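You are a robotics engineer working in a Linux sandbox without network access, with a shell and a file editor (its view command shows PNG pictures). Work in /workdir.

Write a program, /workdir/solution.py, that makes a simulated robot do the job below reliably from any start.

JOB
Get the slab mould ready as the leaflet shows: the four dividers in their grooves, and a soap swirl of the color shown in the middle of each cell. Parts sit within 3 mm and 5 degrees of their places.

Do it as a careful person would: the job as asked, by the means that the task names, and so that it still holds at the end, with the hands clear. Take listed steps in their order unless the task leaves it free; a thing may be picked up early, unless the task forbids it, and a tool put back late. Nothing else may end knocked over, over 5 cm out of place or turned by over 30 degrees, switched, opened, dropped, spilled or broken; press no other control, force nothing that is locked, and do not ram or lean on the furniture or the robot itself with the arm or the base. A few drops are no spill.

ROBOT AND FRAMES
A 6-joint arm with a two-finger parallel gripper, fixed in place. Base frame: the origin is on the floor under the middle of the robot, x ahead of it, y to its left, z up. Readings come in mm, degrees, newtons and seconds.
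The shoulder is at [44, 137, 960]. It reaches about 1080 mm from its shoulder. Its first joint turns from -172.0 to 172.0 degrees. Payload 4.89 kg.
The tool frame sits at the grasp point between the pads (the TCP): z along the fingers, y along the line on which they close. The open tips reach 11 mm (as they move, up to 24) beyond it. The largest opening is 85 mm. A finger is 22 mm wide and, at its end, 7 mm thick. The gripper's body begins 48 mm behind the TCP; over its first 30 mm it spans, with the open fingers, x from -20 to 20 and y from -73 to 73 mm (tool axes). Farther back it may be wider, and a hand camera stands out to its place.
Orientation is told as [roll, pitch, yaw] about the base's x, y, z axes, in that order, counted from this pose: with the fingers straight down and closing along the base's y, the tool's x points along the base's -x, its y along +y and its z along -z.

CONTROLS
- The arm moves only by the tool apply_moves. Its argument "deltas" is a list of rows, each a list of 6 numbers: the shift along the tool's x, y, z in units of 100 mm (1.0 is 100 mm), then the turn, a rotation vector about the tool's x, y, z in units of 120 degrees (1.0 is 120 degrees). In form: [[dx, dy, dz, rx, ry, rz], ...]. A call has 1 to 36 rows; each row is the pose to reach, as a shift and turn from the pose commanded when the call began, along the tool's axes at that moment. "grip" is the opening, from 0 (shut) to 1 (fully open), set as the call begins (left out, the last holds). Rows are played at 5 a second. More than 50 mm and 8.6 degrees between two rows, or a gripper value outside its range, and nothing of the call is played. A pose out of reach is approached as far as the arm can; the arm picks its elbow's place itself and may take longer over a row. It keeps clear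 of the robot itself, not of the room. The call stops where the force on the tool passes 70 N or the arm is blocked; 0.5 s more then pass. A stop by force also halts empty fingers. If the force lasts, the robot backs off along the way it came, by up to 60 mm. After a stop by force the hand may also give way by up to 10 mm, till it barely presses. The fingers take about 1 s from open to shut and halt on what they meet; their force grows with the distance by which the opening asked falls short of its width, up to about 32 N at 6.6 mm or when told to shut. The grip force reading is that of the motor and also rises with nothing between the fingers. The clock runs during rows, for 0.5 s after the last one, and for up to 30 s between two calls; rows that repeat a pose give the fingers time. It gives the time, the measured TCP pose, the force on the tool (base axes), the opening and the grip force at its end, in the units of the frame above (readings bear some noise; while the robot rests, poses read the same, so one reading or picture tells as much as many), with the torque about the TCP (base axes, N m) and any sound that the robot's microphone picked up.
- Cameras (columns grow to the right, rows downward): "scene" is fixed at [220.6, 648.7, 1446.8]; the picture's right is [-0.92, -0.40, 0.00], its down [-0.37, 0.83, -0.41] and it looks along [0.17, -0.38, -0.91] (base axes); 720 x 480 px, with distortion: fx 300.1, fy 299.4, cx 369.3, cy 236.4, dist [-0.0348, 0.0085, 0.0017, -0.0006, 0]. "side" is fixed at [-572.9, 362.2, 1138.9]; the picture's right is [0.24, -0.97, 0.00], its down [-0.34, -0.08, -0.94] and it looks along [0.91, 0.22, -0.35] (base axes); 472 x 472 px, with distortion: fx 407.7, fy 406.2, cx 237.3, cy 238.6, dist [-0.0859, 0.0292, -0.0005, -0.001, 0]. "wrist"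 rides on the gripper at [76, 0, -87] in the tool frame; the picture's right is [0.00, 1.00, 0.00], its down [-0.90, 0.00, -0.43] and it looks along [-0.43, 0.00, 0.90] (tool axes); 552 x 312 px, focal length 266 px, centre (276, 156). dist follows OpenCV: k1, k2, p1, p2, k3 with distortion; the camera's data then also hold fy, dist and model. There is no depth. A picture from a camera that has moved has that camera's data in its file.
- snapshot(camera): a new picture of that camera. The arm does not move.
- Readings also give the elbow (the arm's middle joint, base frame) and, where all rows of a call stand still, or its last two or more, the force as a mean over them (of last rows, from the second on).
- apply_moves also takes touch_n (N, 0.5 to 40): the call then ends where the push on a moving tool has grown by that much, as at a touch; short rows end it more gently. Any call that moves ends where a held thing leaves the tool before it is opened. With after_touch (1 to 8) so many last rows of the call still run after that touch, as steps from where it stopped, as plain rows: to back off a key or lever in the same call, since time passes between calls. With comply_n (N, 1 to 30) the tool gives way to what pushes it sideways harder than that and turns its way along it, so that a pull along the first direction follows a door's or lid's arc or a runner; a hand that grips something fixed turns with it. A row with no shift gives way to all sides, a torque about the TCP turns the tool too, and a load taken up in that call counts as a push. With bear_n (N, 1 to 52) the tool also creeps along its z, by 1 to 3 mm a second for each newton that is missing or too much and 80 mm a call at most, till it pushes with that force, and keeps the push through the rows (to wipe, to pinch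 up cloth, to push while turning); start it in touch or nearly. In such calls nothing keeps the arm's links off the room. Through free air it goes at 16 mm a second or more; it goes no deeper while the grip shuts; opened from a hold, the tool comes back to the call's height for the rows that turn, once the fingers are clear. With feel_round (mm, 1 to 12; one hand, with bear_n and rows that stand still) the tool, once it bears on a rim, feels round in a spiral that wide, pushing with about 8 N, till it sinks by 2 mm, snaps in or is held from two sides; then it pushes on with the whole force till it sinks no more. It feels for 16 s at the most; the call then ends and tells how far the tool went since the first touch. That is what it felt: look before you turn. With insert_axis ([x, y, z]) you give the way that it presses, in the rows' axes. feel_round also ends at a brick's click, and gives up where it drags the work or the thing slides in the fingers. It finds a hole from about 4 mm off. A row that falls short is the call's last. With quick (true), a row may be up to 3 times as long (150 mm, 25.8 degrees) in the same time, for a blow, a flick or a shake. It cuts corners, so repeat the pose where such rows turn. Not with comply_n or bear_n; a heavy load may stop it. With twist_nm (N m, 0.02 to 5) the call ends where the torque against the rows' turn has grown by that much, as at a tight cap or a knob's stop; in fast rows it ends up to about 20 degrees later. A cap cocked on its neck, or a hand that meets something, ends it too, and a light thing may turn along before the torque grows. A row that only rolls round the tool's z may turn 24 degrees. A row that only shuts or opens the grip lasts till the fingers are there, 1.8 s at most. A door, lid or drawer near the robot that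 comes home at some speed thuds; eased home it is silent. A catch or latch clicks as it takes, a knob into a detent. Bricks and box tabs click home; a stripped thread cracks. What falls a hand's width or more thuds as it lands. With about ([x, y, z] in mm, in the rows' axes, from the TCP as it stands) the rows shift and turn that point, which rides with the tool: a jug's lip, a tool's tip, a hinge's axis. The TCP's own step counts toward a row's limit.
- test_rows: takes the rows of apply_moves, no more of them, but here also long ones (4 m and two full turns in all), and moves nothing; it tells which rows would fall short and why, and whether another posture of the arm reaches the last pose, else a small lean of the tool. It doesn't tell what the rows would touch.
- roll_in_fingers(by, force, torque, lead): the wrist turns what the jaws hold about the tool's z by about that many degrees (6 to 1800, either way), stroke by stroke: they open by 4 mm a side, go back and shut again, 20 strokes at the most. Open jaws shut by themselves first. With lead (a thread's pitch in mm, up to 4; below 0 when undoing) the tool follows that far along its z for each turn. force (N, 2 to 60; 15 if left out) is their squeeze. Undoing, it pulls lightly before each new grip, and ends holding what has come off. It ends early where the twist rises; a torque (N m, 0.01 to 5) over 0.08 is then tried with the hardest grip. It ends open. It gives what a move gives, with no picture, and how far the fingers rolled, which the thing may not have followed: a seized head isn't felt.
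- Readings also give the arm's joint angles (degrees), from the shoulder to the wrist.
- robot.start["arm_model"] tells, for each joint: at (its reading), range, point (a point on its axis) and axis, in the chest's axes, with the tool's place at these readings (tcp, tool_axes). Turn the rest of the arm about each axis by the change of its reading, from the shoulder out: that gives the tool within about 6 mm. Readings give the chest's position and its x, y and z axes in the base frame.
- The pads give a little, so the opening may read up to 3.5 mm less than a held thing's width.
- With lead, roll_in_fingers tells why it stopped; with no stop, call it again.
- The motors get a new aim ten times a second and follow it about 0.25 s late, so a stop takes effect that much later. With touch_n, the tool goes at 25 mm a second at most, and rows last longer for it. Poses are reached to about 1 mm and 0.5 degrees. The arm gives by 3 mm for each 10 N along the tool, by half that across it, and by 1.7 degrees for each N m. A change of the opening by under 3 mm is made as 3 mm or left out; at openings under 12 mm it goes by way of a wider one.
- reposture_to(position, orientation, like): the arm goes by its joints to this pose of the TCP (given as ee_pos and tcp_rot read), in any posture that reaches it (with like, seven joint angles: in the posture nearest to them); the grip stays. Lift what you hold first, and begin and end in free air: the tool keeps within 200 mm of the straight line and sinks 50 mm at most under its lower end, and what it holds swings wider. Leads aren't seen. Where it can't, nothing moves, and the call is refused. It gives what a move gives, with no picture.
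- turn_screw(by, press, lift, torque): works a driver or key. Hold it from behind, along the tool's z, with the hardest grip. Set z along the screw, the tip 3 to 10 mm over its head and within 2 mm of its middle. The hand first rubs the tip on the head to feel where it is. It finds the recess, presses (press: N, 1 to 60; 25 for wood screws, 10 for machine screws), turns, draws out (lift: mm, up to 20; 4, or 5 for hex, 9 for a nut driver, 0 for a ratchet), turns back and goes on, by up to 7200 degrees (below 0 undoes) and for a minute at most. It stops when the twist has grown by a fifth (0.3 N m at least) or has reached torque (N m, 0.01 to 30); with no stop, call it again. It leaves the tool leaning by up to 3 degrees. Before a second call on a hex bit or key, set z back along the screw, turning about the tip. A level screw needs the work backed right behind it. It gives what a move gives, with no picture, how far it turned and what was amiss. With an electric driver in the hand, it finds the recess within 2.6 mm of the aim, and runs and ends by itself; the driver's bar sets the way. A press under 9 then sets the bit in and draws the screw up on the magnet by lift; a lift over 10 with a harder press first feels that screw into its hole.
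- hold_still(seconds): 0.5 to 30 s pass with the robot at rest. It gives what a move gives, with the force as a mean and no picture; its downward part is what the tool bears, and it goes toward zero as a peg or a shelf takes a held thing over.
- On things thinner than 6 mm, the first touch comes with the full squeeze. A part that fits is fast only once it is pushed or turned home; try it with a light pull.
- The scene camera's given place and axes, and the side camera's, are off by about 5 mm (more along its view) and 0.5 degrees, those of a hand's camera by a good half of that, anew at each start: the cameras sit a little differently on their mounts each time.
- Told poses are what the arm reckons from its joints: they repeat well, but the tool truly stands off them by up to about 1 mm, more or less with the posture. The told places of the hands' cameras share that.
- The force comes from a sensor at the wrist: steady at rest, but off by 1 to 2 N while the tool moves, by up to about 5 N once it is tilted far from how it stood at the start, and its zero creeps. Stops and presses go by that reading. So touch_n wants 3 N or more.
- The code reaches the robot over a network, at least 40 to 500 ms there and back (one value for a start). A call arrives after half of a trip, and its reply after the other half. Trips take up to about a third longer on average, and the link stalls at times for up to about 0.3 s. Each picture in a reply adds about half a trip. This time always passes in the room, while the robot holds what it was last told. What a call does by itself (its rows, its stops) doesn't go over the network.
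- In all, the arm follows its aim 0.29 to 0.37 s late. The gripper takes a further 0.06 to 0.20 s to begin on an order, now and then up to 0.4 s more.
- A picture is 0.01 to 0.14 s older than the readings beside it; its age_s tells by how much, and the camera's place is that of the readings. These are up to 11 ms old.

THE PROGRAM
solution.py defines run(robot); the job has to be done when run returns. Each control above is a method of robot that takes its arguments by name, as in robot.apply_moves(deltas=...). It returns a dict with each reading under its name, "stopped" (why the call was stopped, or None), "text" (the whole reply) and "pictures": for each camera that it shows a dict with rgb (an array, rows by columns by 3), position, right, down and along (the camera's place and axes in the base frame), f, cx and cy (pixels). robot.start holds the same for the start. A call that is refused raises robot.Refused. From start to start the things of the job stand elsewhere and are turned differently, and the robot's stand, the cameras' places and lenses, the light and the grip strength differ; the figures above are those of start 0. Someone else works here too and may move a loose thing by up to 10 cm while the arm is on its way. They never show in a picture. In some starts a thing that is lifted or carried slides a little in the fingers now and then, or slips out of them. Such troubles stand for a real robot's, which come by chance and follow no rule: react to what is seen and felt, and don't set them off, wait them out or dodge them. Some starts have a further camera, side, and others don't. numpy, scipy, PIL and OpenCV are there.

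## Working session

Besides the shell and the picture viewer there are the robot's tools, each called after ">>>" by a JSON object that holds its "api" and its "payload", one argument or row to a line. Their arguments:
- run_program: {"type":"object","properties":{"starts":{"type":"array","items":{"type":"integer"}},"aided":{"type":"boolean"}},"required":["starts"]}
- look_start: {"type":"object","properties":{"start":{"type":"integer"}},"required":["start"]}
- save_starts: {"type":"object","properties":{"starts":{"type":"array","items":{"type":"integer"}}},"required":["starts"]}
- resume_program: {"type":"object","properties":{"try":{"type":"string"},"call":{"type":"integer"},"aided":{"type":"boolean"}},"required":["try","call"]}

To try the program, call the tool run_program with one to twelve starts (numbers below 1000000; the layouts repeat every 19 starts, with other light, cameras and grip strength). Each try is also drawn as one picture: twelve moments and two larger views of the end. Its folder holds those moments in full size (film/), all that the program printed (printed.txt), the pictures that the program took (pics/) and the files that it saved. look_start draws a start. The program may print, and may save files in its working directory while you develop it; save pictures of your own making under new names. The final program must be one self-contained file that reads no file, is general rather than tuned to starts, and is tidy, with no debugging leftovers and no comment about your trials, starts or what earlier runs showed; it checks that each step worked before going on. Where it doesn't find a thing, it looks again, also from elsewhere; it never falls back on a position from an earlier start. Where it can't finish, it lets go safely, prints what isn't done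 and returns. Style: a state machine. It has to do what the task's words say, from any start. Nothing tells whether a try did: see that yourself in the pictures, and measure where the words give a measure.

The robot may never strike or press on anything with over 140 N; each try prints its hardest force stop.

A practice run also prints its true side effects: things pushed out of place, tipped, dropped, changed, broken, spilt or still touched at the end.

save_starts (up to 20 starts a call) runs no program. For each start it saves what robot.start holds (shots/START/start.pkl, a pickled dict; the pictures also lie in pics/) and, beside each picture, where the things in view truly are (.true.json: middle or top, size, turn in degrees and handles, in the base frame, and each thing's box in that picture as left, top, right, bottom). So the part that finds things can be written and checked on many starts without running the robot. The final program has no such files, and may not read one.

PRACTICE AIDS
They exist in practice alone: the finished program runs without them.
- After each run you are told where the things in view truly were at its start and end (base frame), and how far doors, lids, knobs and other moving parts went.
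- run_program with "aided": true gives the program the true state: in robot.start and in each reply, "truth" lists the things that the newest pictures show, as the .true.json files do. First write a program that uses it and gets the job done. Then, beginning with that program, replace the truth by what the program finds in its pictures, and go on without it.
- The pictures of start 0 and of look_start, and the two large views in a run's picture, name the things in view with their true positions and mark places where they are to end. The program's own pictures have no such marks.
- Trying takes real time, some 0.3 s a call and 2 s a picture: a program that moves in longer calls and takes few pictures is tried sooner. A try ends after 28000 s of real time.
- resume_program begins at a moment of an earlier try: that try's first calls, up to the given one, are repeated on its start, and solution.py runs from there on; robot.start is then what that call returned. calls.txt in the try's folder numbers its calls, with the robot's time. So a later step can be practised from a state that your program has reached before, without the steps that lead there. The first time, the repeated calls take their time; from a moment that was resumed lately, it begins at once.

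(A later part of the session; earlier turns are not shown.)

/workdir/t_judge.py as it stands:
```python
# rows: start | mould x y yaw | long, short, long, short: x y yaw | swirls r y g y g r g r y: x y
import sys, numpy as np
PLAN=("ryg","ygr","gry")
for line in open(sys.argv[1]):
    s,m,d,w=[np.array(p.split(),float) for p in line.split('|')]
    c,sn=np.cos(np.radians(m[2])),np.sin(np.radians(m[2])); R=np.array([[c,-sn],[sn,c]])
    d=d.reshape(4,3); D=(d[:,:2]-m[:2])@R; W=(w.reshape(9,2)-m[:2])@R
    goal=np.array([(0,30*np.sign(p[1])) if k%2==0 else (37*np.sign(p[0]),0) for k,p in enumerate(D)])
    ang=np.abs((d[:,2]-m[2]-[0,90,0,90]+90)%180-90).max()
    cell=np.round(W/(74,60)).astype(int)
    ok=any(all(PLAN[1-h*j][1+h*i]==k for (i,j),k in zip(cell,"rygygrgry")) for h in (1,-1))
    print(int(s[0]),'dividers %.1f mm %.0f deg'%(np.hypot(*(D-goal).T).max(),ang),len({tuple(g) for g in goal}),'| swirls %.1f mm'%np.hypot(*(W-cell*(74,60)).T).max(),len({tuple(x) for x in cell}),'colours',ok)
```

>>> {"api": "run_program", "payload": {
  "starts": [99,100,101,102,103,104,105,106,107,108,109,110]
}}

```text
start 99: the program ran to its end; ended at 595 s after 284 calls; force stops 0; side effects: none; picture: runs/045_start99/film.png
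truly, at the start (base frame, mm): slab mould middle [360.0, 646.0, 758.0], turned -82.0 degrees; long divider middle [48.0, 572.0, 766.0], turned 84.0 degrees; short divider middle [-52.0, 582.0, 766.0], turned 84.0 degrees; long divider middle [97.0, 567.0, 766.0], turned 84.0 degrees; short divider middle [-2.0, 577.0, 766.0], turned 84.0 degrees; red soap swirl middle [564.0, 546.0, 757.0], turned -82.0 degrees; yellow soap swirl middle [553.0, 612.0, 757.0], turned -35.0 degrees; green soap swirl middle [543.0, 694.0, 757.0], turned 12.0 degrees; yellow soap swirl middle [625.0, 622.0, 757.0], turned 59.0 degrees; green soap swirl middle [615.0, 703.0, 757.0], turned 106.0 degrees; red soap swirl middle [632.0, 548.0, 757.0], turned 153.0 degrees; green soap swirl middle [730.0, 704.0, 755.0], turned 116.0 degrees; red soap swirl middle [699.0, 558.0, 757.0], turned -113.0 degrees; yellow soap swirl middle [702.0, 614.0, 757.0], turned -14.0 degrees; divider board middle [23.0, 574.0, 749.0], turned -6.0 degrees
truly, at the end (base frame, mm): slab mould middle [360.0, 646.0, 758.0], turned -82.0 degrees; long divider middle [331.0, 641.0, 771.0], turned 98.0 degrees; short divider middle [367.0, 609.0, 771.0], turned 8.0 degrees; long divider middle [390.0, 650.0, 771.0], turned 98.0 degrees; short divider middle [355.0, 682.0, 771.0], turned 8.0 degrees; red soap swirl middle [301.0, 638.0, 762.0], turned -109.0 degrees; yellow soap swirl middle [312.0, 564.0, 762.0], turned -72.0 degrees; green soap swirl middle [291.0, 711.0, 762.0], turned -25.0 degrees; yellow soap swirl middle [350.0, 719.0, 762.0], turned 24.0 degrees; green soap swirl middle [361.0, 646.0, 762.0], turned 69.0 degrees; red soap swirl middle [371.0, 573.0, 762.0], turned 124.0 degrees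; green soap swirl middle [431.0, 581.0, 762.0], turned 121.0 degrees; red soap swirl middle [409.0, 728.0, 762.0], turned -140.0 degrees; yellow soap swirl middle [419.0, 655.0, 762.0], turned -42.0 degrees; swirl board middle [622.0, 625.0, 743.0], turned 8.0 degrees; slab mould leaflet middle [463.0, 995.0, 873.0], turned -5.0 degrees
The mould is ready: four dividers and nine swirls are in place.

start 100: the program ran to its end; ended at 570 s after 282 calls; force stops 0; side effects: none; picture: runs/045_start100/film.png
truly, at the start (base frame, mm): slab mould middle [615.0, 338.0, 758.0], turned -129.0 degrees; long divider middle [416.0, 517.0, 766.0], turned 37.0 degrees; short divider middle [357.0, 597.0, 766.0], turned 37.0 degrees; long divider middle [446.0, 477.0, 766.0], turned 37.0 degrees; short divider middle [386.0, 557.0, 766.0], turned 37.0 degrees; red soap swirl middle [761.0, 118.0, 757.0], turned -170.0 degrees; yellow soap swirl middle [791.0, 165.0, 757.0], turned -79.0 degrees; green soap swirl middle [818.0, 242.0, 757.0], turned 16.0 degrees; yellow soap swirl middle [850.0, 122.0, 757.0], turned 15.0 degrees; green soap swirl middle [899.0, 188.0, 757.0], turned 62.0 degrees; red soap swirl middle [816.0, 69.0, 757.0], turned -130.0 degrees; green soap swirl middle [980.0, 100.0, 755.0], turned 101.0 degrees; red soap swirl middle [918.0, 21.0, 755.0], turned 137.0 degrees; yellow soap swirl middle [909.0, 87.0, 757.0], turned -110.0 degrees
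truly, at the end (base frame, mm): slab mould middle [615.0, 338.0, 758.0], turned -129.0 degrees; long divider middle [592.0, 356.0, 771.0], turned 51.0 degrees; short divider middle [592.0, 308.0, 771.0], turned -39.0 degrees; long divider middle [639.0, 319.0, 771.0], turned 51.0 degrees; short divider middle [639.0, 366.0, 771.0], turned -39.0 degrees; red soap swirl middle [570.0, 375.0, 762.0], turned 148.0 degrees; yellow soap swirl middle [521.0, 318.0, 762.0], turned -175.0 degrees; green soap swirl middle [615.0, 432.0, 762.0], turned -30.0 degrees; yellow soap swirl middle [662.0, 395.0, 762.0], turned -15.0 degrees; green soap swirl middle [616.0, 337.0, 762.0], turned 23.0 degrees; red soap swirl middle [569.0, 280.0, 762.0], turned -170.0 degrees; green soap swirl middle [615.0, 242.0, 762.0], turned 100.0 degrees; red soap swirl middle [708.0, 357.0, 762.0], turned 132.0 degrees; yellow soap swirl middle [661.0, 300.0, 762.0], turned -146.0 degrees; divider board middle [401.0, 537.0, 749.0], turned -53.0 degrees; swirl board middle [851.0, 126.0, 743.0], turned -36.0 degrees
The mould is ready: four dividers and nine swirls are in place.

start 101: the program ran to its end; ended at 572 s after 281 calls; force stops 0; side effects: none; picture: runs/045_start101/film.png
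truly, at the start (base frame, mm): slab mould middle [262.0, 585.0, 758.0], turned 175.0 degrees; long divider middle [1.0, 533.0, 766.0], turned 99.0 degrees; short divider middle [-98.0, 518.0, 766.0], turned 99.0 degrees; long divider middle [51.0, 541.0, 766.0], turned 99.0 degrees; short divider middle [-48.0, 526.0, 766.0], turned 99.0 degrees; red soap swirl middle [459.0, 481.0, 757.0], turned -6.0 degrees; yellow soap swirl middle [491.0, 528.0, 757.0], turned -57.0 degrees; green soap swirl middle [464.0, 613.0, 755.0], turned -18.0 degrees; yellow soap swirl middle [562.0, 511.0, 757.0], turned 37.0 degrees; green soap swirl middle [582.0, 590.0, 757.0], turned 84.0 degrees; red soap swirl middle [530.0, 437.0, 757.0], turned -24.0 degrees; green soap swirl middle [679.0, 551.0, 757.0], turned 17.0 degrees; red soap swirl middle [662.0, 435.0, 755.0], turned 39.0 degrees; yellow soap swirl middle [629.0, 500.0, 757.0], turned -88.0 degrees; divider board middle [-24.0, 530.0, 749.0], turned 9.0 degrees
truly, at the end (base frame, mm): slab mould middle [262.0, 585.0, 758.0], turned 175.0 degrees; long divider middle [259.0, 555.0, 771.0], turned -5.0 degrees; short divider middle [225.0, 587.0, 771.0], turned 85.0 degrees; long divider middle [265.0, 615.0, 771.0], turned -5.0 degrees; short divider middle [299.0, 582.0, 771.0], turned 85.0 degrees; red soap swirl middle [193.0, 651.0, 762.0], turned 42.0 degrees; yellow soap swirl middle [188.0, 591.0, 762.0], turned -9.0 degrees; green soap swirl middle [183.0, 532.0, 762.0], turned 80.0 degrees; yellow soap swirl middle [267.0, 644.0, 762.0], turned 93.0 degrees; green soap swirl middle [261.0, 586.0, 762.0], turned 127.0 degrees; red soap swirl middle [257.0, 526.0, 762.0], turned 27.0 degrees; green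 soap swirl middle [340.0, 639.0, 762.0], turned 64.0 degrees; red soap swirl middle [335.0, 580.0, 762.0], turned 136.0 degrees; yellow soap swirl middle [331.0, 519.0, 762.0], turned -33.0 degrees; divider board middle [-24.0, 530.0, 749.0], turned 9.0 degrees; swirl board middle [561.0, 515.0, 743.0], turned -14.0 degrees
The mould is ready: four dividers and nine swirls are in place.

start 102: the program ran to its end; ended at 747 s after 335 calls; force stops 0; side effects: none; picture: runs/045_start102/film.png
truly, at the start (base frame, mm): slab mould middle [655.0, 322.0, 758.0], turned -150.0 degrees; long divider middle [427.0, 527.0, 766.0], turned 63.0 degrees; short divider middle [337.0, 572.0, 766.0], turned 63.0 degrees; long divider middle [472.0, 505.0, 766.0], turned 63.0 degrees; short divider middle [382.0, 550.0, 766.0], turned 63.0 degrees; red soap swirl middle [723.0, 96.0, 757.0], turned -142.0 degrees; yellow soap swirl middle [774.0, 140.0, 757.0], turned -95.0 degrees; green soap swirl middle [820.0, 203.0, 757.0], turned -53.0 degrees; yellow soap swirl middle [819.0, 82.0, 757.0], turned -1.0 degrees; green soap swirl middle [884.0, 131.0, 757.0], turned 46.0 degrees; red soap swirl middle [758.0, 39.0, 757.0], turned 93.0 degrees; green soap swirl middle [922.0, 82.0, 757.0], turned 140.0 degrees; red soap swirl middle [800.0, -14.0, 757.0], turned -173.0 degrees; yellow soap swirl middle [865.0, 31.0, 757.0], turned -126.0 degrees
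truly, at the end (base frame, mm): slab mould middle [655.0, 322.0, 758.0], turned -150.0 degrees; long divider middle [640.0, 348.0, 771.0], turned 30.0 degrees; short divider middle [623.0, 304.0, 771.0], turned -60.0 degrees; long divider middle [670.0, 296.0, 771.0], turned 30.0 degrees; short divider middle [687.0, 341.0, 771.0], turned -60.0 degrees; red soap swirl middle [626.0, 374.0, 762.0], turned 159.0 degrees; yellow soap swirl middle [561.0, 338.0, 762.0], turned 148.0 degrees; green soap swirl middle [690.0, 410.0, 762.0], turned -117.0 degrees; yellow soap swirl middle [719.0, 359.0, 762.0], turned -52.0 degrees; green soap swirl middle [655.0, 322.0, 762.0], turned -11.0 degrees; red soap swirl middle [590.0, 285.0, 762.0], turned 42.0 degrees; green soap swirl middle [621.0, 233.0, 762.0], turned 84.0 degrees; red soap swirl middle [749.0, 306.0, 762.0], turned 136.0 degrees; yellow soap swirl middle [684.0, 270.0, 762.0], turned 167.0 degrees; slab mould leaflet middle [869.0, 576.0, 873.0], turned -60.0 degrees; swirl board middle [821.0, 86.0, 743.0], turned -52.0 degrees
A divider does not sit true in the fingers; taking it anew.
A divider does not sit true in the fingers; taking it anew.
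A divider does not sit true in the fingers; taking it anew.
A divider does not sit true in the fingers; taking it anew.
A divider does not sit true in the fingers; taking it anew.
The mould is ready: four dividers and nine swirls are in place.

start 103: the program ran to its end; ended at 655 s after 311 calls; force stops 0; side effects: none; picture: runs/045_start103/film.png
truly, at the start (base frame, mm): slab mould middle [341.0, 633.0, 758.0], turned -179.0 degrees; long divider middle [42.0, 580.0, 766.0], turned 81.0 degrees; short divider middle [-57.0, 596.0, 766.0], turned 81.0 degrees; long divider middle [92.0, 572.0, 766.0], turned 81.0 degrees; short divider middle [-7.0, 588.0, 766.0], turned 81.0 degrees; red soap swirl middle [582.0, 489.0, 757.0], turned -86.0 degrees; yellow soap swirl middle [574.0, 556.0, 757.0], turned -39.0 degrees; green soap swirl middle [532.0, 632.0, 757.0], turned 77.0 degrees; yellow soap swirl middle [647.0, 561.0, 757.0], turned 55.0 degrees; green soap swirl middle [642.0, 643.0, 757.0], turned 102.0 degrees; red soap swirl middle [650.0, 487.0, 757.0], turned 149.0 degrees; green soap swirl middle [704.0, 647.0, 757.0], turned -164.0 degrees; red soap swirl middle [717.0, 492.0, 757.0], turned -117.0 degrees; yellow soap swirl middle [715.0, 571.0, 757.0], turned -70.0 degrees
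truly, at the end (base frame, mm): slab mould middle [341.0, 633.0, 758.0], turned -179.0 degrees; long divider middle [342.0, 604.0, 771.0], turned 1.0 degrees; short divider middle [304.0, 633.0, 771.0], turned 90.0 degrees; long divider middle [341.0, 663.0, 771.0], turned 1.0 degrees; short divider middle [378.0, 634.0, 771.0], turned 90.0 degrees; red soap swirl middle [267.0, 692.0, 762.0], turned -28.0 degrees; yellow soap swirl middle [267.0, 633.0, 762.0], turned 12.0 degrees; green soap swirl middle [268.0, 572.0, 762.0], turned 121.0 degrees; yellow soap swirl middle [341.0, 693.0, 762.0], turned 117.0 degrees; green soap swirl middle [341.0, 634.0, 762.0], turned 153.0 degrees; red soap swirl middle [342.0, 574.0, 762.0], turned -150.0 degrees; green soap swirl middle [415.0, 694.0, 762.0], turned -113.0 degrees; red soap swirl middle [415.0, 634.0, 762.0], turned -52.0 degrees; yellow soap swirl middle [416.0, 574.0, 762.0], turned -9.0 degrees; slab mould leaflet middle [324.0, 946.0, 873.0], turned 17.0 degrees; swirl board middle [645.0, 565.0, 743.0], turned 4.0 degrees
A divider does not sit true in the fingers; taking it anew.
A divider has left the fingers; looking for it.
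A divider does not sit true in the fingers; taking it anew.
The mould is ready: four dividers and nine swirls are in place.

start 104: the program ran to its end; ended at 608 s after 290 calls; force stops 0; side effects: none; picture: runs/045_start104/film.png
truly, at the start (base frame, mm): slab mould middle [304.0, 583.0, 758.0], turned 3.0 degrees; long divider middle [33.0, 520.0, 766.0], turned 98.0 degrees; short divider middle [-66.0, 506.0, 766.0], turned 98.0 degrees; long divider middle [82.0, 527.0, 766.0], turned 98.0 degrees; short divider middle [-17.0, 513.0, 766.0], turned 98.0 degrees; red soap swirl middle [590.0, 454.0, 757.0], turned -75.0 degrees; yellow soap swirl middle [570.0, 518.0, 757.0], turned -28.0 degrees; green soap swirl middle [549.0, 598.0, 757.0], turned 19.0 degrees; yellow soap swirl middle [640.0, 538.0, 757.0], turned 66.0 degrees; green soap swirl middle [619.0, 617.0, 757.0], turned 113.0 degrees; red soap swirl middle [657.0, 465.0, 757.0], turned 160.0 degrees; green soap swirl middle [700.0, 633.0, 757.0], turned 84.0 degrees; red soap swirl middle [737.0, 495.0, 757.0], turned -160.0 degrees; yellow soap swirl middle [705.0, 561.0, 757.0], turned -59.0 degrees; divider board middle [8.0, 517.0, 749.0], turned 8.0 degrees
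truly, at the end (base frame, mm): slab mould middle [304.0, 583.0, 758.0], turned 3.0 degrees; long divider middle [305.0, 553.0, 771.0], turned 3.0 degrees; short divider middle [267.0, 580.0, 771.0], turned 93.0 degrees; long divider middle [303.0, 613.0, 771.0], turned 3.0 degrees; short divider middle [341.0, 585.0, 771.0], turned 93.0 degrees; red soap swirl middle [227.0, 639.0, 762.0], turned -9.0 degrees; yellow soap swirl middle [230.0, 580.0, 762.0], turned 27.0 degrees; green soap swirl middle [233.0, 519.0, 762.0], turned 69.0 degrees; yellow soap swirl middle [301.0, 642.0, 762.0], turned 124.0 degrees; green soap swirl middle [304.0, 583.0, 762.0], turned 174.0 degrees; red soap swirl middle [307.0, 523.0, 762.0], turned -131.0 degrees; green soap swirl middle [374.0, 647.0, 762.0], turned 152.0 degrees; red soap swirl middle [377.0, 586.0, 762.0], turned -94.0 degrees; yellow soap swirl middle [381.0, 526.0, 762.0], turned -2.0 degrees; divider board middle [8.0, 517.0, 749.0], turned 8.0 degrees; slab mould leaflet middle [463.0, 877.0, 873.0], turned -4.0 degrees
A divider does not sit true in the fingers; taking it anew.
A swirl has left the fingers; looking for it.
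The mould is ready: four dividers and nine swirls are in place.

start 105: the program ran to its end; ended at 545 s after 275 calls; force stops 0; side effects: none; picture: runs/045_start105/film.png
truly, at the start (base frame, mm): slab mould middle [505.0, 270.0, 758.0], turned -38.0 degrees; long divider middle [273.0, 446.0, 766.0], turned 45.0 degrees; short divider middle [202.0, 517.0, 766.0], turned 45.0 degrees; long divider middle [308.0, 411.0, 766.0], turned 45.0 degrees; short divider middle [237.0, 481.0, 766.0], turned 45.0 degrees; red soap swirl middle [572.0, 36.0, 757.0], turned 114.0 degrees; yellow soap swirl middle [619.0, 70.0, 757.0], turned -87.0 degrees; green soap swirl middle [677.0, 129.0, 757.0], turned -40.0 degrees; yellow soap swirl middle [672.0, 20.0, 757.0], turned 7.0 degrees; green soap swirl middle [729.0, 79.0, 757.0], turned 54.0 degrees; red soap swirl middle [619.0, -32.0, 757.0], turned 101.0 degrees; green soap swirl middle [774.0, 35.0, 757.0], turned 148.0 degrees; red soap swirl middle [668.0, -78.0, 757.0], turned -165.0 degrees; yellow soap swirl middle [725.0, -23.0, 757.0], turned -118.0 degrees; divider board middle [255.0, 464.0, 749.0], turned -45.0 degrees
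truly, at the end (base frame, mm): slab mould middle [504.0, 270.0, 758.0], turned -38.0 degrees; long divider middle [486.0, 246.0, 771.0], turned -38.0 degrees; short divider middle [476.0, 293.0, 771.0], turned 52.0 degrees; long divider middle [524.0, 293.0, 771.0], turned -38.0 degrees; short divider middle [534.0, 247.0, 771.0], turned 52.0 degrees; red soap swirl middle [484.0, 363.0, 762.0], turned 173.0 degrees; yellow soap swirl middle [446.0, 316.0, 762.0], turned -25.0 degrees; green soap swirl middle [410.0, 269.0, 762.0], turned 16.0 degrees; yellow soap swirl middle [542.0, 316.0, 762.0], turned 66.0 degrees; green soap swirl middle [505.0, 270.0, 762.0], turned 106.0 degrees; red soap swirl middle [468.0, 223.0, 762.0], turned 171.0 degrees; green soap swirl middle [600.0, 271.0, 762.0], turned -149.0 degrees; red soap swirl middle [563.0, 225.0, 762.0], turned -95.0 degrees; yellow soap swirl middle [525.0, 177.0, 762.0], turned -55.0 degrees; swirl board middle [673.0, 24.0, 743.0], turned -44.0 degrees; slab mould leaflet middle [774.0, 473.0, 873.0], turned -59.0 degrees
The mould is ready: four dividers and nine swirls are in place.

start 106: the program ran to its end; ended at 553 s after 278 calls; force stops 0; side effects: none; picture: runs/045_start106/film.png
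truly, at the start (base frame, mm): slab mould middle [296.0, 682.0, 758.0], turned -83.0 degrees; long divider middle [9.0, 680.0, 766.0], turned 75.0 degrees; short divider middle [-88.0, 706.0, 766.0], turned 75.0 degrees; long divider middle [57.0, 668.0, 766.0], turned 75.0 degrees; short divider middle [-39.0, 693.0, 766.0], turned 75.0 degrees; red soap swirl middle [480.0, 572.0, 757.0], turned -99.0 degrees; yellow soap swirl middle [466.0, 638.0, 757.0], turned 121.0 degrees; green soap swirl middle [501.0, 721.0, 757.0], turned -5.0 degrees; yellow soap swirl middle [559.0, 628.0, 757.0], turned 42.0 degrees; green soap swirl middle [573.0, 709.0, 757.0], turned 89.0 degrees; red soap swirl middle [545.0, 555.0, 757.0], turned 136.0 degrees; green soap swirl middle [634.0, 699.0, 757.0], turned -177.0 degrees; red soap swirl middle [612.0, 545.0, 757.0], turned -130.0 degrees; yellow soap swirl middle [628.0, 623.0, 757.0], turned -83.0 degrees; divider board middle [-15.0, 687.0, 749.0], turned -15.0 degrees
truly, at the end (base frame, mm): slab mould middle [296.0, 682.0, 758.0], turned -83.0 degrees; long divider middle [266.0, 679.0, 771.0], turned 97.0 degrees; short divider middle [301.0, 646.0, 771.0], turned 7.0 degrees; long divider middle [326.0, 686.0, 771.0], turned 97.0 degrees; short divider middle [291.0, 719.0, 771.0], turned 7.0 degrees; red soap swirl middle [237.0, 675.0, 762.0], turned -142.0 degrees; yellow soap swirl middle [246.0, 602.0, 762.0], turned 83.0 degrees; green soap swirl middle [228.0, 749.0, 762.0], turned -46.0 degrees; yellow soap swirl middle [287.0, 755.0, 762.0], turned 5.0 degrees; green soap swirl middle [297.0, 682.0, 762.0], turned 52.0 degrees; red soap swirl middle [347.0, 763.0, 762.0], turned 104.0 degrees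; green soap swirl middle [365.0, 616.0, 762.0], turned 151.0 degrees; red soap swirl middle [305.0, 609.0, 762.0], turned -156.0 degrees; yellow soap swirl middle [356.0, 690.0, 762.0], turned -149.0 degrees; swirl board middle [558.0, 632.0, 743.0], turned -9.0 degrees; slab mould leaflet middle [342.0, 1001.0, 873.0], turned 3.0 degrees
The mould is ready: four dividers and nine swirls are in place.

start 107: the program ran to its end; ended at 585 s after 268 calls; force stops 0; side effects: none; picture: runs/045_start107/film.png
truly, at the start (base frame, mm): slab mould middle [300.0, 596.0, 758.0], turned 3.0 degrees; long divider middle [-31.0, 585.0, 766.0], turned 77.0 degrees; short divider middle [-128.0, 608.0, 766.0], turned 77.0 degrees; long divider middle [18.0, 574.0, 766.0], turned 77.0 degrees; short divider middle [-79.0, 597.0, 766.0], turned 77.0 degrees; red soap swirl middle [471.0, 444.0, 755.0], turned 173.0 degrees; yellow soap swirl middle [525.0, 504.0, 757.0], turned -51.0 degrees; green soap swirl middle [538.0, 586.0, 757.0], turned -4.0 degrees; yellow soap swirl middle [598.0, 494.0, 757.0], turned 43.0 degrees; green soap swirl middle [610.0, 576.0, 757.0], turned 90.0 degrees; red soap swirl middle [585.0, 421.0, 757.0], turned 137.0 degrees; green soap swirl middle [671.0, 566.0, 757.0], turned -176.0 degrees; red soap swirl middle [651.0, 413.0, 757.0], turned -129.0 degrees; yellow soap swirl middle [666.0, 490.0, 757.0], turned -82.0 degrees; swirl board middle [596.0, 498.0, 743.0], turned -8.0 degrees
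truly, at the end (base frame, mm): slab mould middle [300.0, 596.0, 758.0], turned 3.0 degrees; long divider middle [301.0, 566.0, 771.0], turned 3.0 degrees; short divider middle [263.0, 594.0, 771.0], turned 93.0 degrees; long divider middle [298.0, 626.0, 771.0], turned 3.0 degrees; short divider middle [337.0, 598.0, 771.0], turned 92.0 degrees; red soap swirl middle [223.0, 653.0, 762.0], turned -88.0 degrees; yellow soap swirl middle [226.0, 594.0, 762.0], turned 8.0 degrees; green soap swirl middle [228.0, 534.0, 762.0], turned 48.0 degrees; yellow soap swirl middle [296.0, 657.0, 762.0], turned 106.0 degrees; green soap swirl middle [300.0, 597.0, 762.0], turned 144.0 degrees; red soap swirl middle [302.0, 537.0, 762.0], turned -159.0 degrees; green soap swirl middle [370.0, 660.0, 762.0], turned -112.0 degrees; red soap swirl middle [374.0, 600.0, 762.0], turned -60.0 degrees; yellow soap swirl middle [376.0, 540.0, 762.0], turned -21.0 degrees; swirl board middle [596.0, 498.0, 743.0], turned -8.0 degrees; slab mould leaflet middle [270.0, 945.0, 873.0], turned -18.0 degrees
The mould is ready: four dividers and nine swirls are in place.

start 108: the program ran to its end; ended at 672 s after 272 calls; force stops 0; side effects: none; picture: runs/045_start108/film.png
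truly, at the start (base frame, mm): slab mould middle [313.0, 543.0, 758.0], turned 78.0 degrees; long divider middle [24.0, 457.0, 766.0], turned 74.0 degrees; short divider middle [-72.0, 485.0, 766.0], turned 74.0 degrees; long divider middle [72.0, 443.0, 766.0], turned 74.0 degrees; short divider middle [-24.0, 471.0, 766.0], turned 74.0 degrees; red soap swirl middle [603.0, 372.0, 757.0], turned -86.0 degrees; yellow soap swirl middle [551.0, 434.0, 756.0], turned -85.0 degrees; green soap swirl middle [591.0, 521.0, 757.0], turned 8.0 degrees; yellow soap swirl middle [668.0, 444.0, 757.0], turned 55.0 degrees; green soap swirl middle [663.0, 526.0, 757.0], turned 102.0 degrees; red soap swirl middle [671.0, 369.0, 757.0], turned 149.0 degrees; green soap swirl middle [726.0, 529.0, 757.0], turned -164.0 degrees; red soap swirl middle [738.0, 375.0, 757.0], turned -117.0 degrees; yellow soap swirl middle [736.0, 454.0, 757.0], turned -70.0 degrees; divider board middle [0.0, 464.0, 749.0], turned -16.0 degrees
truly, at the end (base frame, mm): slab mould middle [313.0, 543.0, 758.0], turned 78.0 degrees; long divider middle [284.0, 549.0, 771.0], turned 78.0 degrees; short divider middle [306.0, 507.0, 771.0], turned -11.0 degrees; long divider middle [343.0, 537.0, 771.0], turned 78.0 degrees; short divider middle [321.0, 579.0, 771.0], turned -12.0 degrees; red soap swirl middle [255.0, 556.0, 762.0], turned -116.0 degrees; yellow soap swirl middle [240.0, 484.0, 762.0], turned -102.0 degrees; green soap swirl middle [269.0, 628.0, 762.0], turned -40.0 degrees; yellow soap swirl middle [328.0, 616.0, 762.0], turned 13.0 degrees; green soap swirl middle [313.0, 543.0, 762.0], turned 70.0 degrees; red soap swirl middle [299.0, 471.0, 762.0], turned 114.0 degrees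; green soap swirl middle [356.0, 459.0, 762.0], turned 152.0 degrees; red soap swirl middle [388.0, 604.0, 762.0], turned -153.0 degrees; yellow soap swirl middle [372.0, 531.0, 762.0], turned -109.0 degrees; divider board middle [0.0, 464.0, 749.0], turned -16.0 degrees; slab mould leaflet middle [440.0, 924.0, 873.0], turned 7.0 degrees
A grasp at a swirl has missed; looking again.
The mould is ready: four dividers and nine swirls are in place.

start 109: the program ran to its end; ended at 580 s after 283 calls; force stops 0; side effects: none; picture: runs/045_start109/film.png
truly, at the start (base frame, mm): slab mould middle [618.0, 354.0, 758.0], turned -94.0 degrees; long divider middle [419.0, 564.0, 766.0], turned 54.0 degrees; short divider middle [338.0, 623.0, 766.0], turned 54.0 degrees; long divider middle [460.0, 535.0, 766.0], turned 54.0 degrees; short divider middle [379.0, 594.0, 766.0], turned 54.0 degrees; red soap swirl middle [687.0, 118.0, 757.0], turned -135.0 degrees; yellow soap swirl middle [732.0, 168.0, 757.0], turned -88.0 degrees; green soap swirl middle [791.0, 225.0, 757.0], turned -41.0 degrees; yellow soap swirl middle [784.0, 116.0, 757.0], turned 6.0 degrees; green soap swirl middle [842.0, 174.0, 757.0], turned 53.0 degrees; red soap swirl middle [729.0, 65.0, 757.0], turned 100.0 degrees; green soap swirl middle [907.0, 97.0, 757.0], turned -81.0 degrees; red soap swirl middle [777.0, 18.0, 757.0], turned -166.0 degrees; yellow soap swirl middle [836.0, 72.0, 757.0], turned -119.0 degrees; swirl board middle [785.0, 120.0, 743.0], turned -45.0 degrees
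truly, at the end (base frame, mm): slab mould middle [618.0, 354.0, 758.0], turned -94.0 degrees; long divider middle [588.0, 356.0, 771.0], turned 86.0 degrees; short divider middle [616.0, 316.0, 771.0], turned -4.0 degrees; long divider middle [648.0, 351.0, 771.0], turned 86.0 degrees; short divider middle [621.0, 390.0, 771.0], turned -4.0 degrees; red soap swirl middle [558.0, 358.0, 762.0], turned -142.0 degrees; yellow soap swirl middle [623.0, 427.0, 762.0], turned -98.0 degrees; green soap swirl middle [564.0, 431.0, 762.0], turned -87.0 degrees; yellow soap swirl middle [554.0, 283.0, 762.0], turned 5.0 degrees; green soap swirl middle [617.0, 353.0, 762.0], turned 49.0 degrees; red soap swirl middle [683.0, 424.0, 762.0], turned 100.0 degrees; green soap swirl middle [673.0, 275.0, 762.0], turned -78.0 degrees; red soap swirl middle [613.0, 280.0, 762.0], turned -165.0 degrees; yellow soap swirl middle [677.0, 349.0, 762.0], turned -153.0 degrees; slab mould leaflet middle [869.0, 533.0, 873.0], turned -48.0 degrees; swirl board middle [785.0, 120.0, 743.0], turned -45.0 degrees
A grasp at a swirl has missed; looking again.
The mould is ready: four dividers and nine swirls are in place.

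start 110: the program ran to its end; ended at 616 s after 295 calls; force stops 0; side effects: none; picture: runs/045_start110/film.png
truly, at the start (base frame, mm): slab mould middle [515.0, 275.0, 758.0], turned -34.0 degrees; long divider middle [304.0, 448.0, 766.0], turned 46.0 degrees; short divider middle [232.0, 517.0, 766.0], turned 46.0 degrees; long divider middle [340.0, 414.0, 766.0], turned 46.0 degrees; short divider middle [268.0, 483.0, 766.0], turned 46.0 degrees; red soap swirl middle [585.0, -5.0, 757.0], turned -143.0 degrees; yellow soap swirl middle [637.0, 37.0, 757.0], turned -96.0 degrees; green soap swirl middle [704.0, 85.0, 757.0], turned -49.0 degrees; yellow soap swirl middle [680.0, -21.0, 757.0], turned -2.0 degrees; green soap swirl middle [747.0, 27.0, 757.0], turned 45.0 degrees; red soap swirl middle [619.0, -64.0, 757.0], turned 92.0 degrees; green soap swirl middle [783.0, -23.0, 757.0], turned 139.0 degrees; red soap swirl middle [684.0, -129.0, 757.0], turned 122.0 degrees; yellow soap swirl middle [725.0, -73.0, 757.0], turned -127.0 degrees; swirl board middle [682.0, -18.0, 743.0], turned -53.0 degrees
truly, at the end (base frame, mm): slab mould middle [515.0, 275.0, 758.0], turned -34.0 degrees; long divider middle [498.0, 250.0, 771.0], turned -34.0 degrees; short divider middle [484.0, 296.0, 771.0], turned 56.0 degrees; long divider middle [532.0, 300.0, 771.0], turned -34.0 degrees; short divider middle [545.0, 255.0, 771.0], turned 56.0 degrees; red soap swirl middle [488.0, 367.0, 762.0], turned -72.0 degrees; yellow soap swirl middle [453.0, 317.0, 762.0], turned -33.0 degrees; green soap swirl middle [419.0, 267.0, 762.0], turned 10.0 degrees; yellow soap swirl middle [548.0, 325.0, 762.0], turned 65.0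 degrees; green soap swirl middle [514.0, 276.0, 762.0], turned 108.0 degrees; red soap swirl middle [482.0, 227.0, 762.0], turned 171.0 degrees; green soap swirl middle [610.0, 284.0, 762.0], turned -150.0 degrees; red soap swirl middle [576.0, 234.0, 762.0], turned -159.0 degrees; yellow soap swirl middle [542.0, 184.0, 762.0], turned -59.0 degrees; slab mould leaflet middle [816.0, 398.0, 873.0], turned -46.0 degrees; divider board middle [286.0, 465.0, 749.0], turned -44.0 degrees
The mould is ready: four dividers and nine swirls are in place.
```

```bash
cd /workdir && cat > v/r45.txt <<'EOF'
99|360 646 -82|331 641 98 367 609 8 390 650 98 355 682 8|301 638 312 564 291 711 350 719 361 646 371 573 431 581 409 728 419 655
100|615 338 -129|592 356 51 592 308 -39 639 319 51 639 366 -39|570 375 521 318 615 432 662 395 616 337 569 280 615 242 708 357 661 300
101|262 585 175|259 555 -5 225 587 85 265 615 -5 299 582 85|193 651 188 591 183 532 267 644 261 586 257 526 340 639 335 580 331 519
102|655 322 -150|640 348 30 623 304 -60 670 296 30 687 341 -60|626 374 561 338 690 410 719 359 655 322 590 285 621 233 749 306 684 270
103|341 633 -179|342 604 1 304 633 90 341 663 1 378 634 90|267 692 267 633 268 572 341 693 341 634 342 574 415 694 415 634 416 574
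104|304 583 3|305 553 3 267 580 93 303 613 3 341 585 93|227 639 230 580 233 519 301 642 304 583 307 523 374 647 377 586 381 526
105|504 270 -38|486 246 -38 476 293 52 524 293 -38 534 247 52|484 363 446 316 410 269 542 316 505 270 468 223 600 271 563 225 525 177
106|296 682 -83|266 679 97 301 646 7 326 686 97 291 719 7|237 675 246 602 228 749 287 755 297 682 347 763 365 616 305 609 356 690
107|300 596 3|301 566 3 263 594 93 298 626 3 337 598 92|223 653 226 594 228 534 296 657 300 597 302 537 370 660 374 600 376 540
108|313 543 78|284 549 78 306 507 -11 343 537 78 321 579 -12|255 556 240 484 269 628 328 616 313 543 299 471 356 459 388 604 372 531
109|618 354 -94|588 356 86 616 316 -4 648 351 86 621 390 -4|558 358 623 427 564 431 554 283 617 353 683 424 673 275 613 280 677 349
110|515 275 -34|498 250 -34 484 296 56 532 300 -34 545 255 56|488 367 453 317 419 267 548 325 514 276 482 227 610 284 576 234 542 184
EOF
python3 t_judge.py v/r45.txt; cmp solution.py v/release_d.py && echo same; cat runs/04[45]_*/printed.txt | sort | uniq -c; for k in "left the fingers" "sit true" "missed"; do echo "$k: $(grep -l "$k" runs/04[45]_*/printed.txt | wc -l) starts"; done
```

```text
99 dividers 1.9 mm 0 deg 4 | swirls 1.3 mm 9 colours True
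100 dividers 1.3 mm 0 deg 4 | swirls 1.8 mm 9 colours True
101 dividers 1.2 mm 0 deg 4 | swirls 1.6 mm 9 colours True
102 dividers 0.5 mm 0 deg 4 | swirls 1.3 mm 9 colours True
103 dividers 1.1 mm 1 deg 4 | swirls 1.3 mm 9 colours True
104 dividers 1.1 mm 0 deg 4 | swirls 1.3 mm 9 colours True
105 dividers 1.7 mm 0 deg 4 | swirls 1.7 mm 9 colours True
106 dividers 0.9 mm 0 deg 4 | swirls 1.0 mm 9 colours True
107 dividers 0.6 mm 1 deg 4 | swirls 2.2 mm 9 colours True
108 dividers 0.7 mm 1 deg 4 | swirls 1.4 mm 9 colours True
109 dividers 1.2 mm 0 deg 4 | swirls 1.7 mm 9 colours True
110 dividers 1.0 mm 0 deg 4 | swirls 1.8 mm 9 colours True
same
      9 A divider does not sit true in the fingers; taking it anew.
      1 A divider has left the fingers; looking for it.
      3 A grasp at a swirl has missed; looking again.
      4 A swirl has left the fingers; looking for it.
     24 The mould is ready: four dividers and nine swirls are in place.
left the fingers: 4 starts
sit true: 4 starts
missed: 3 starts
```

View /workdir/runs/045_start103/film.png

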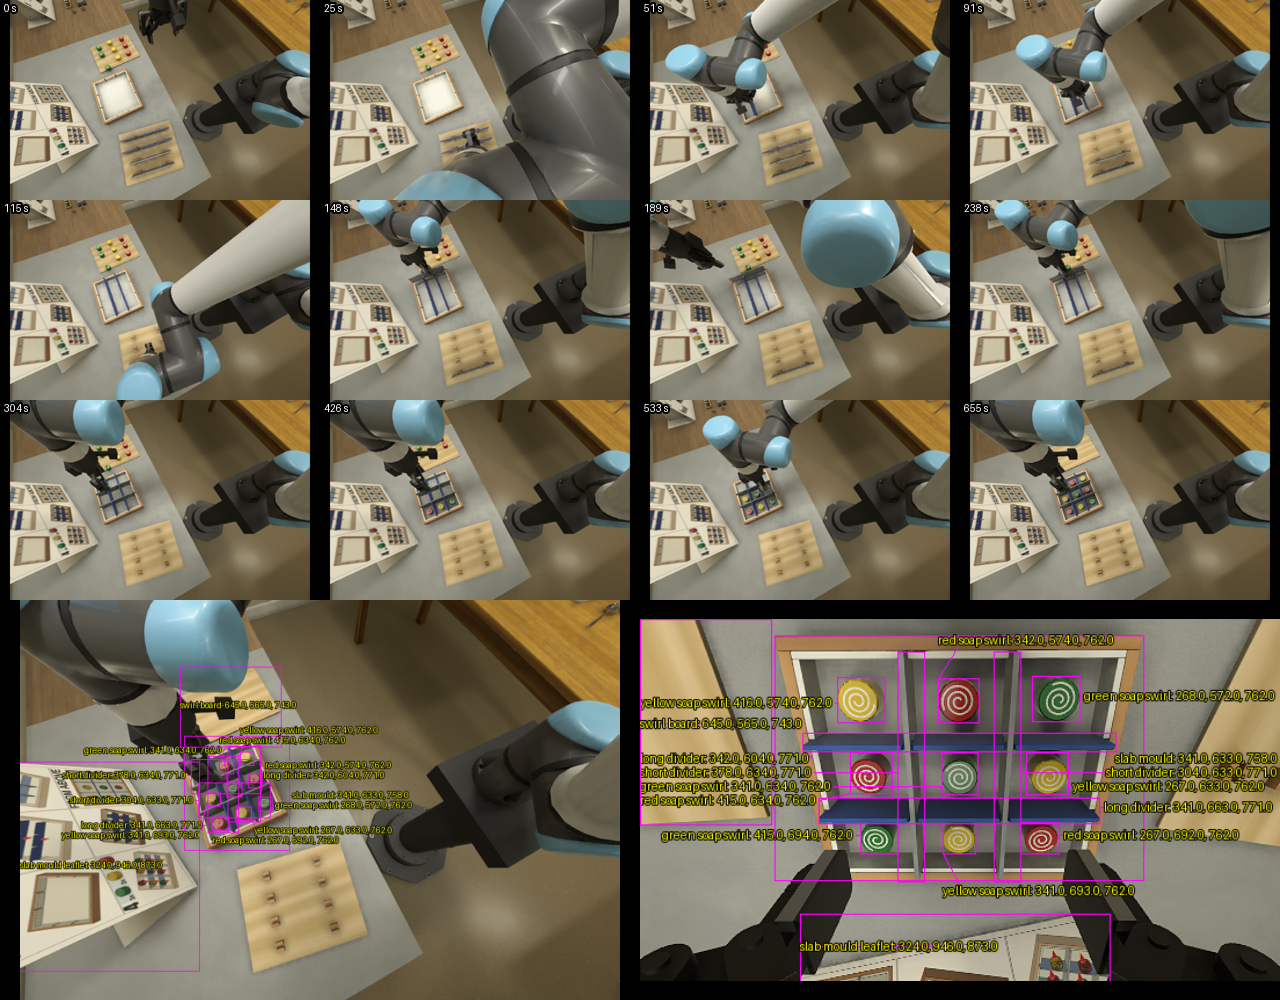

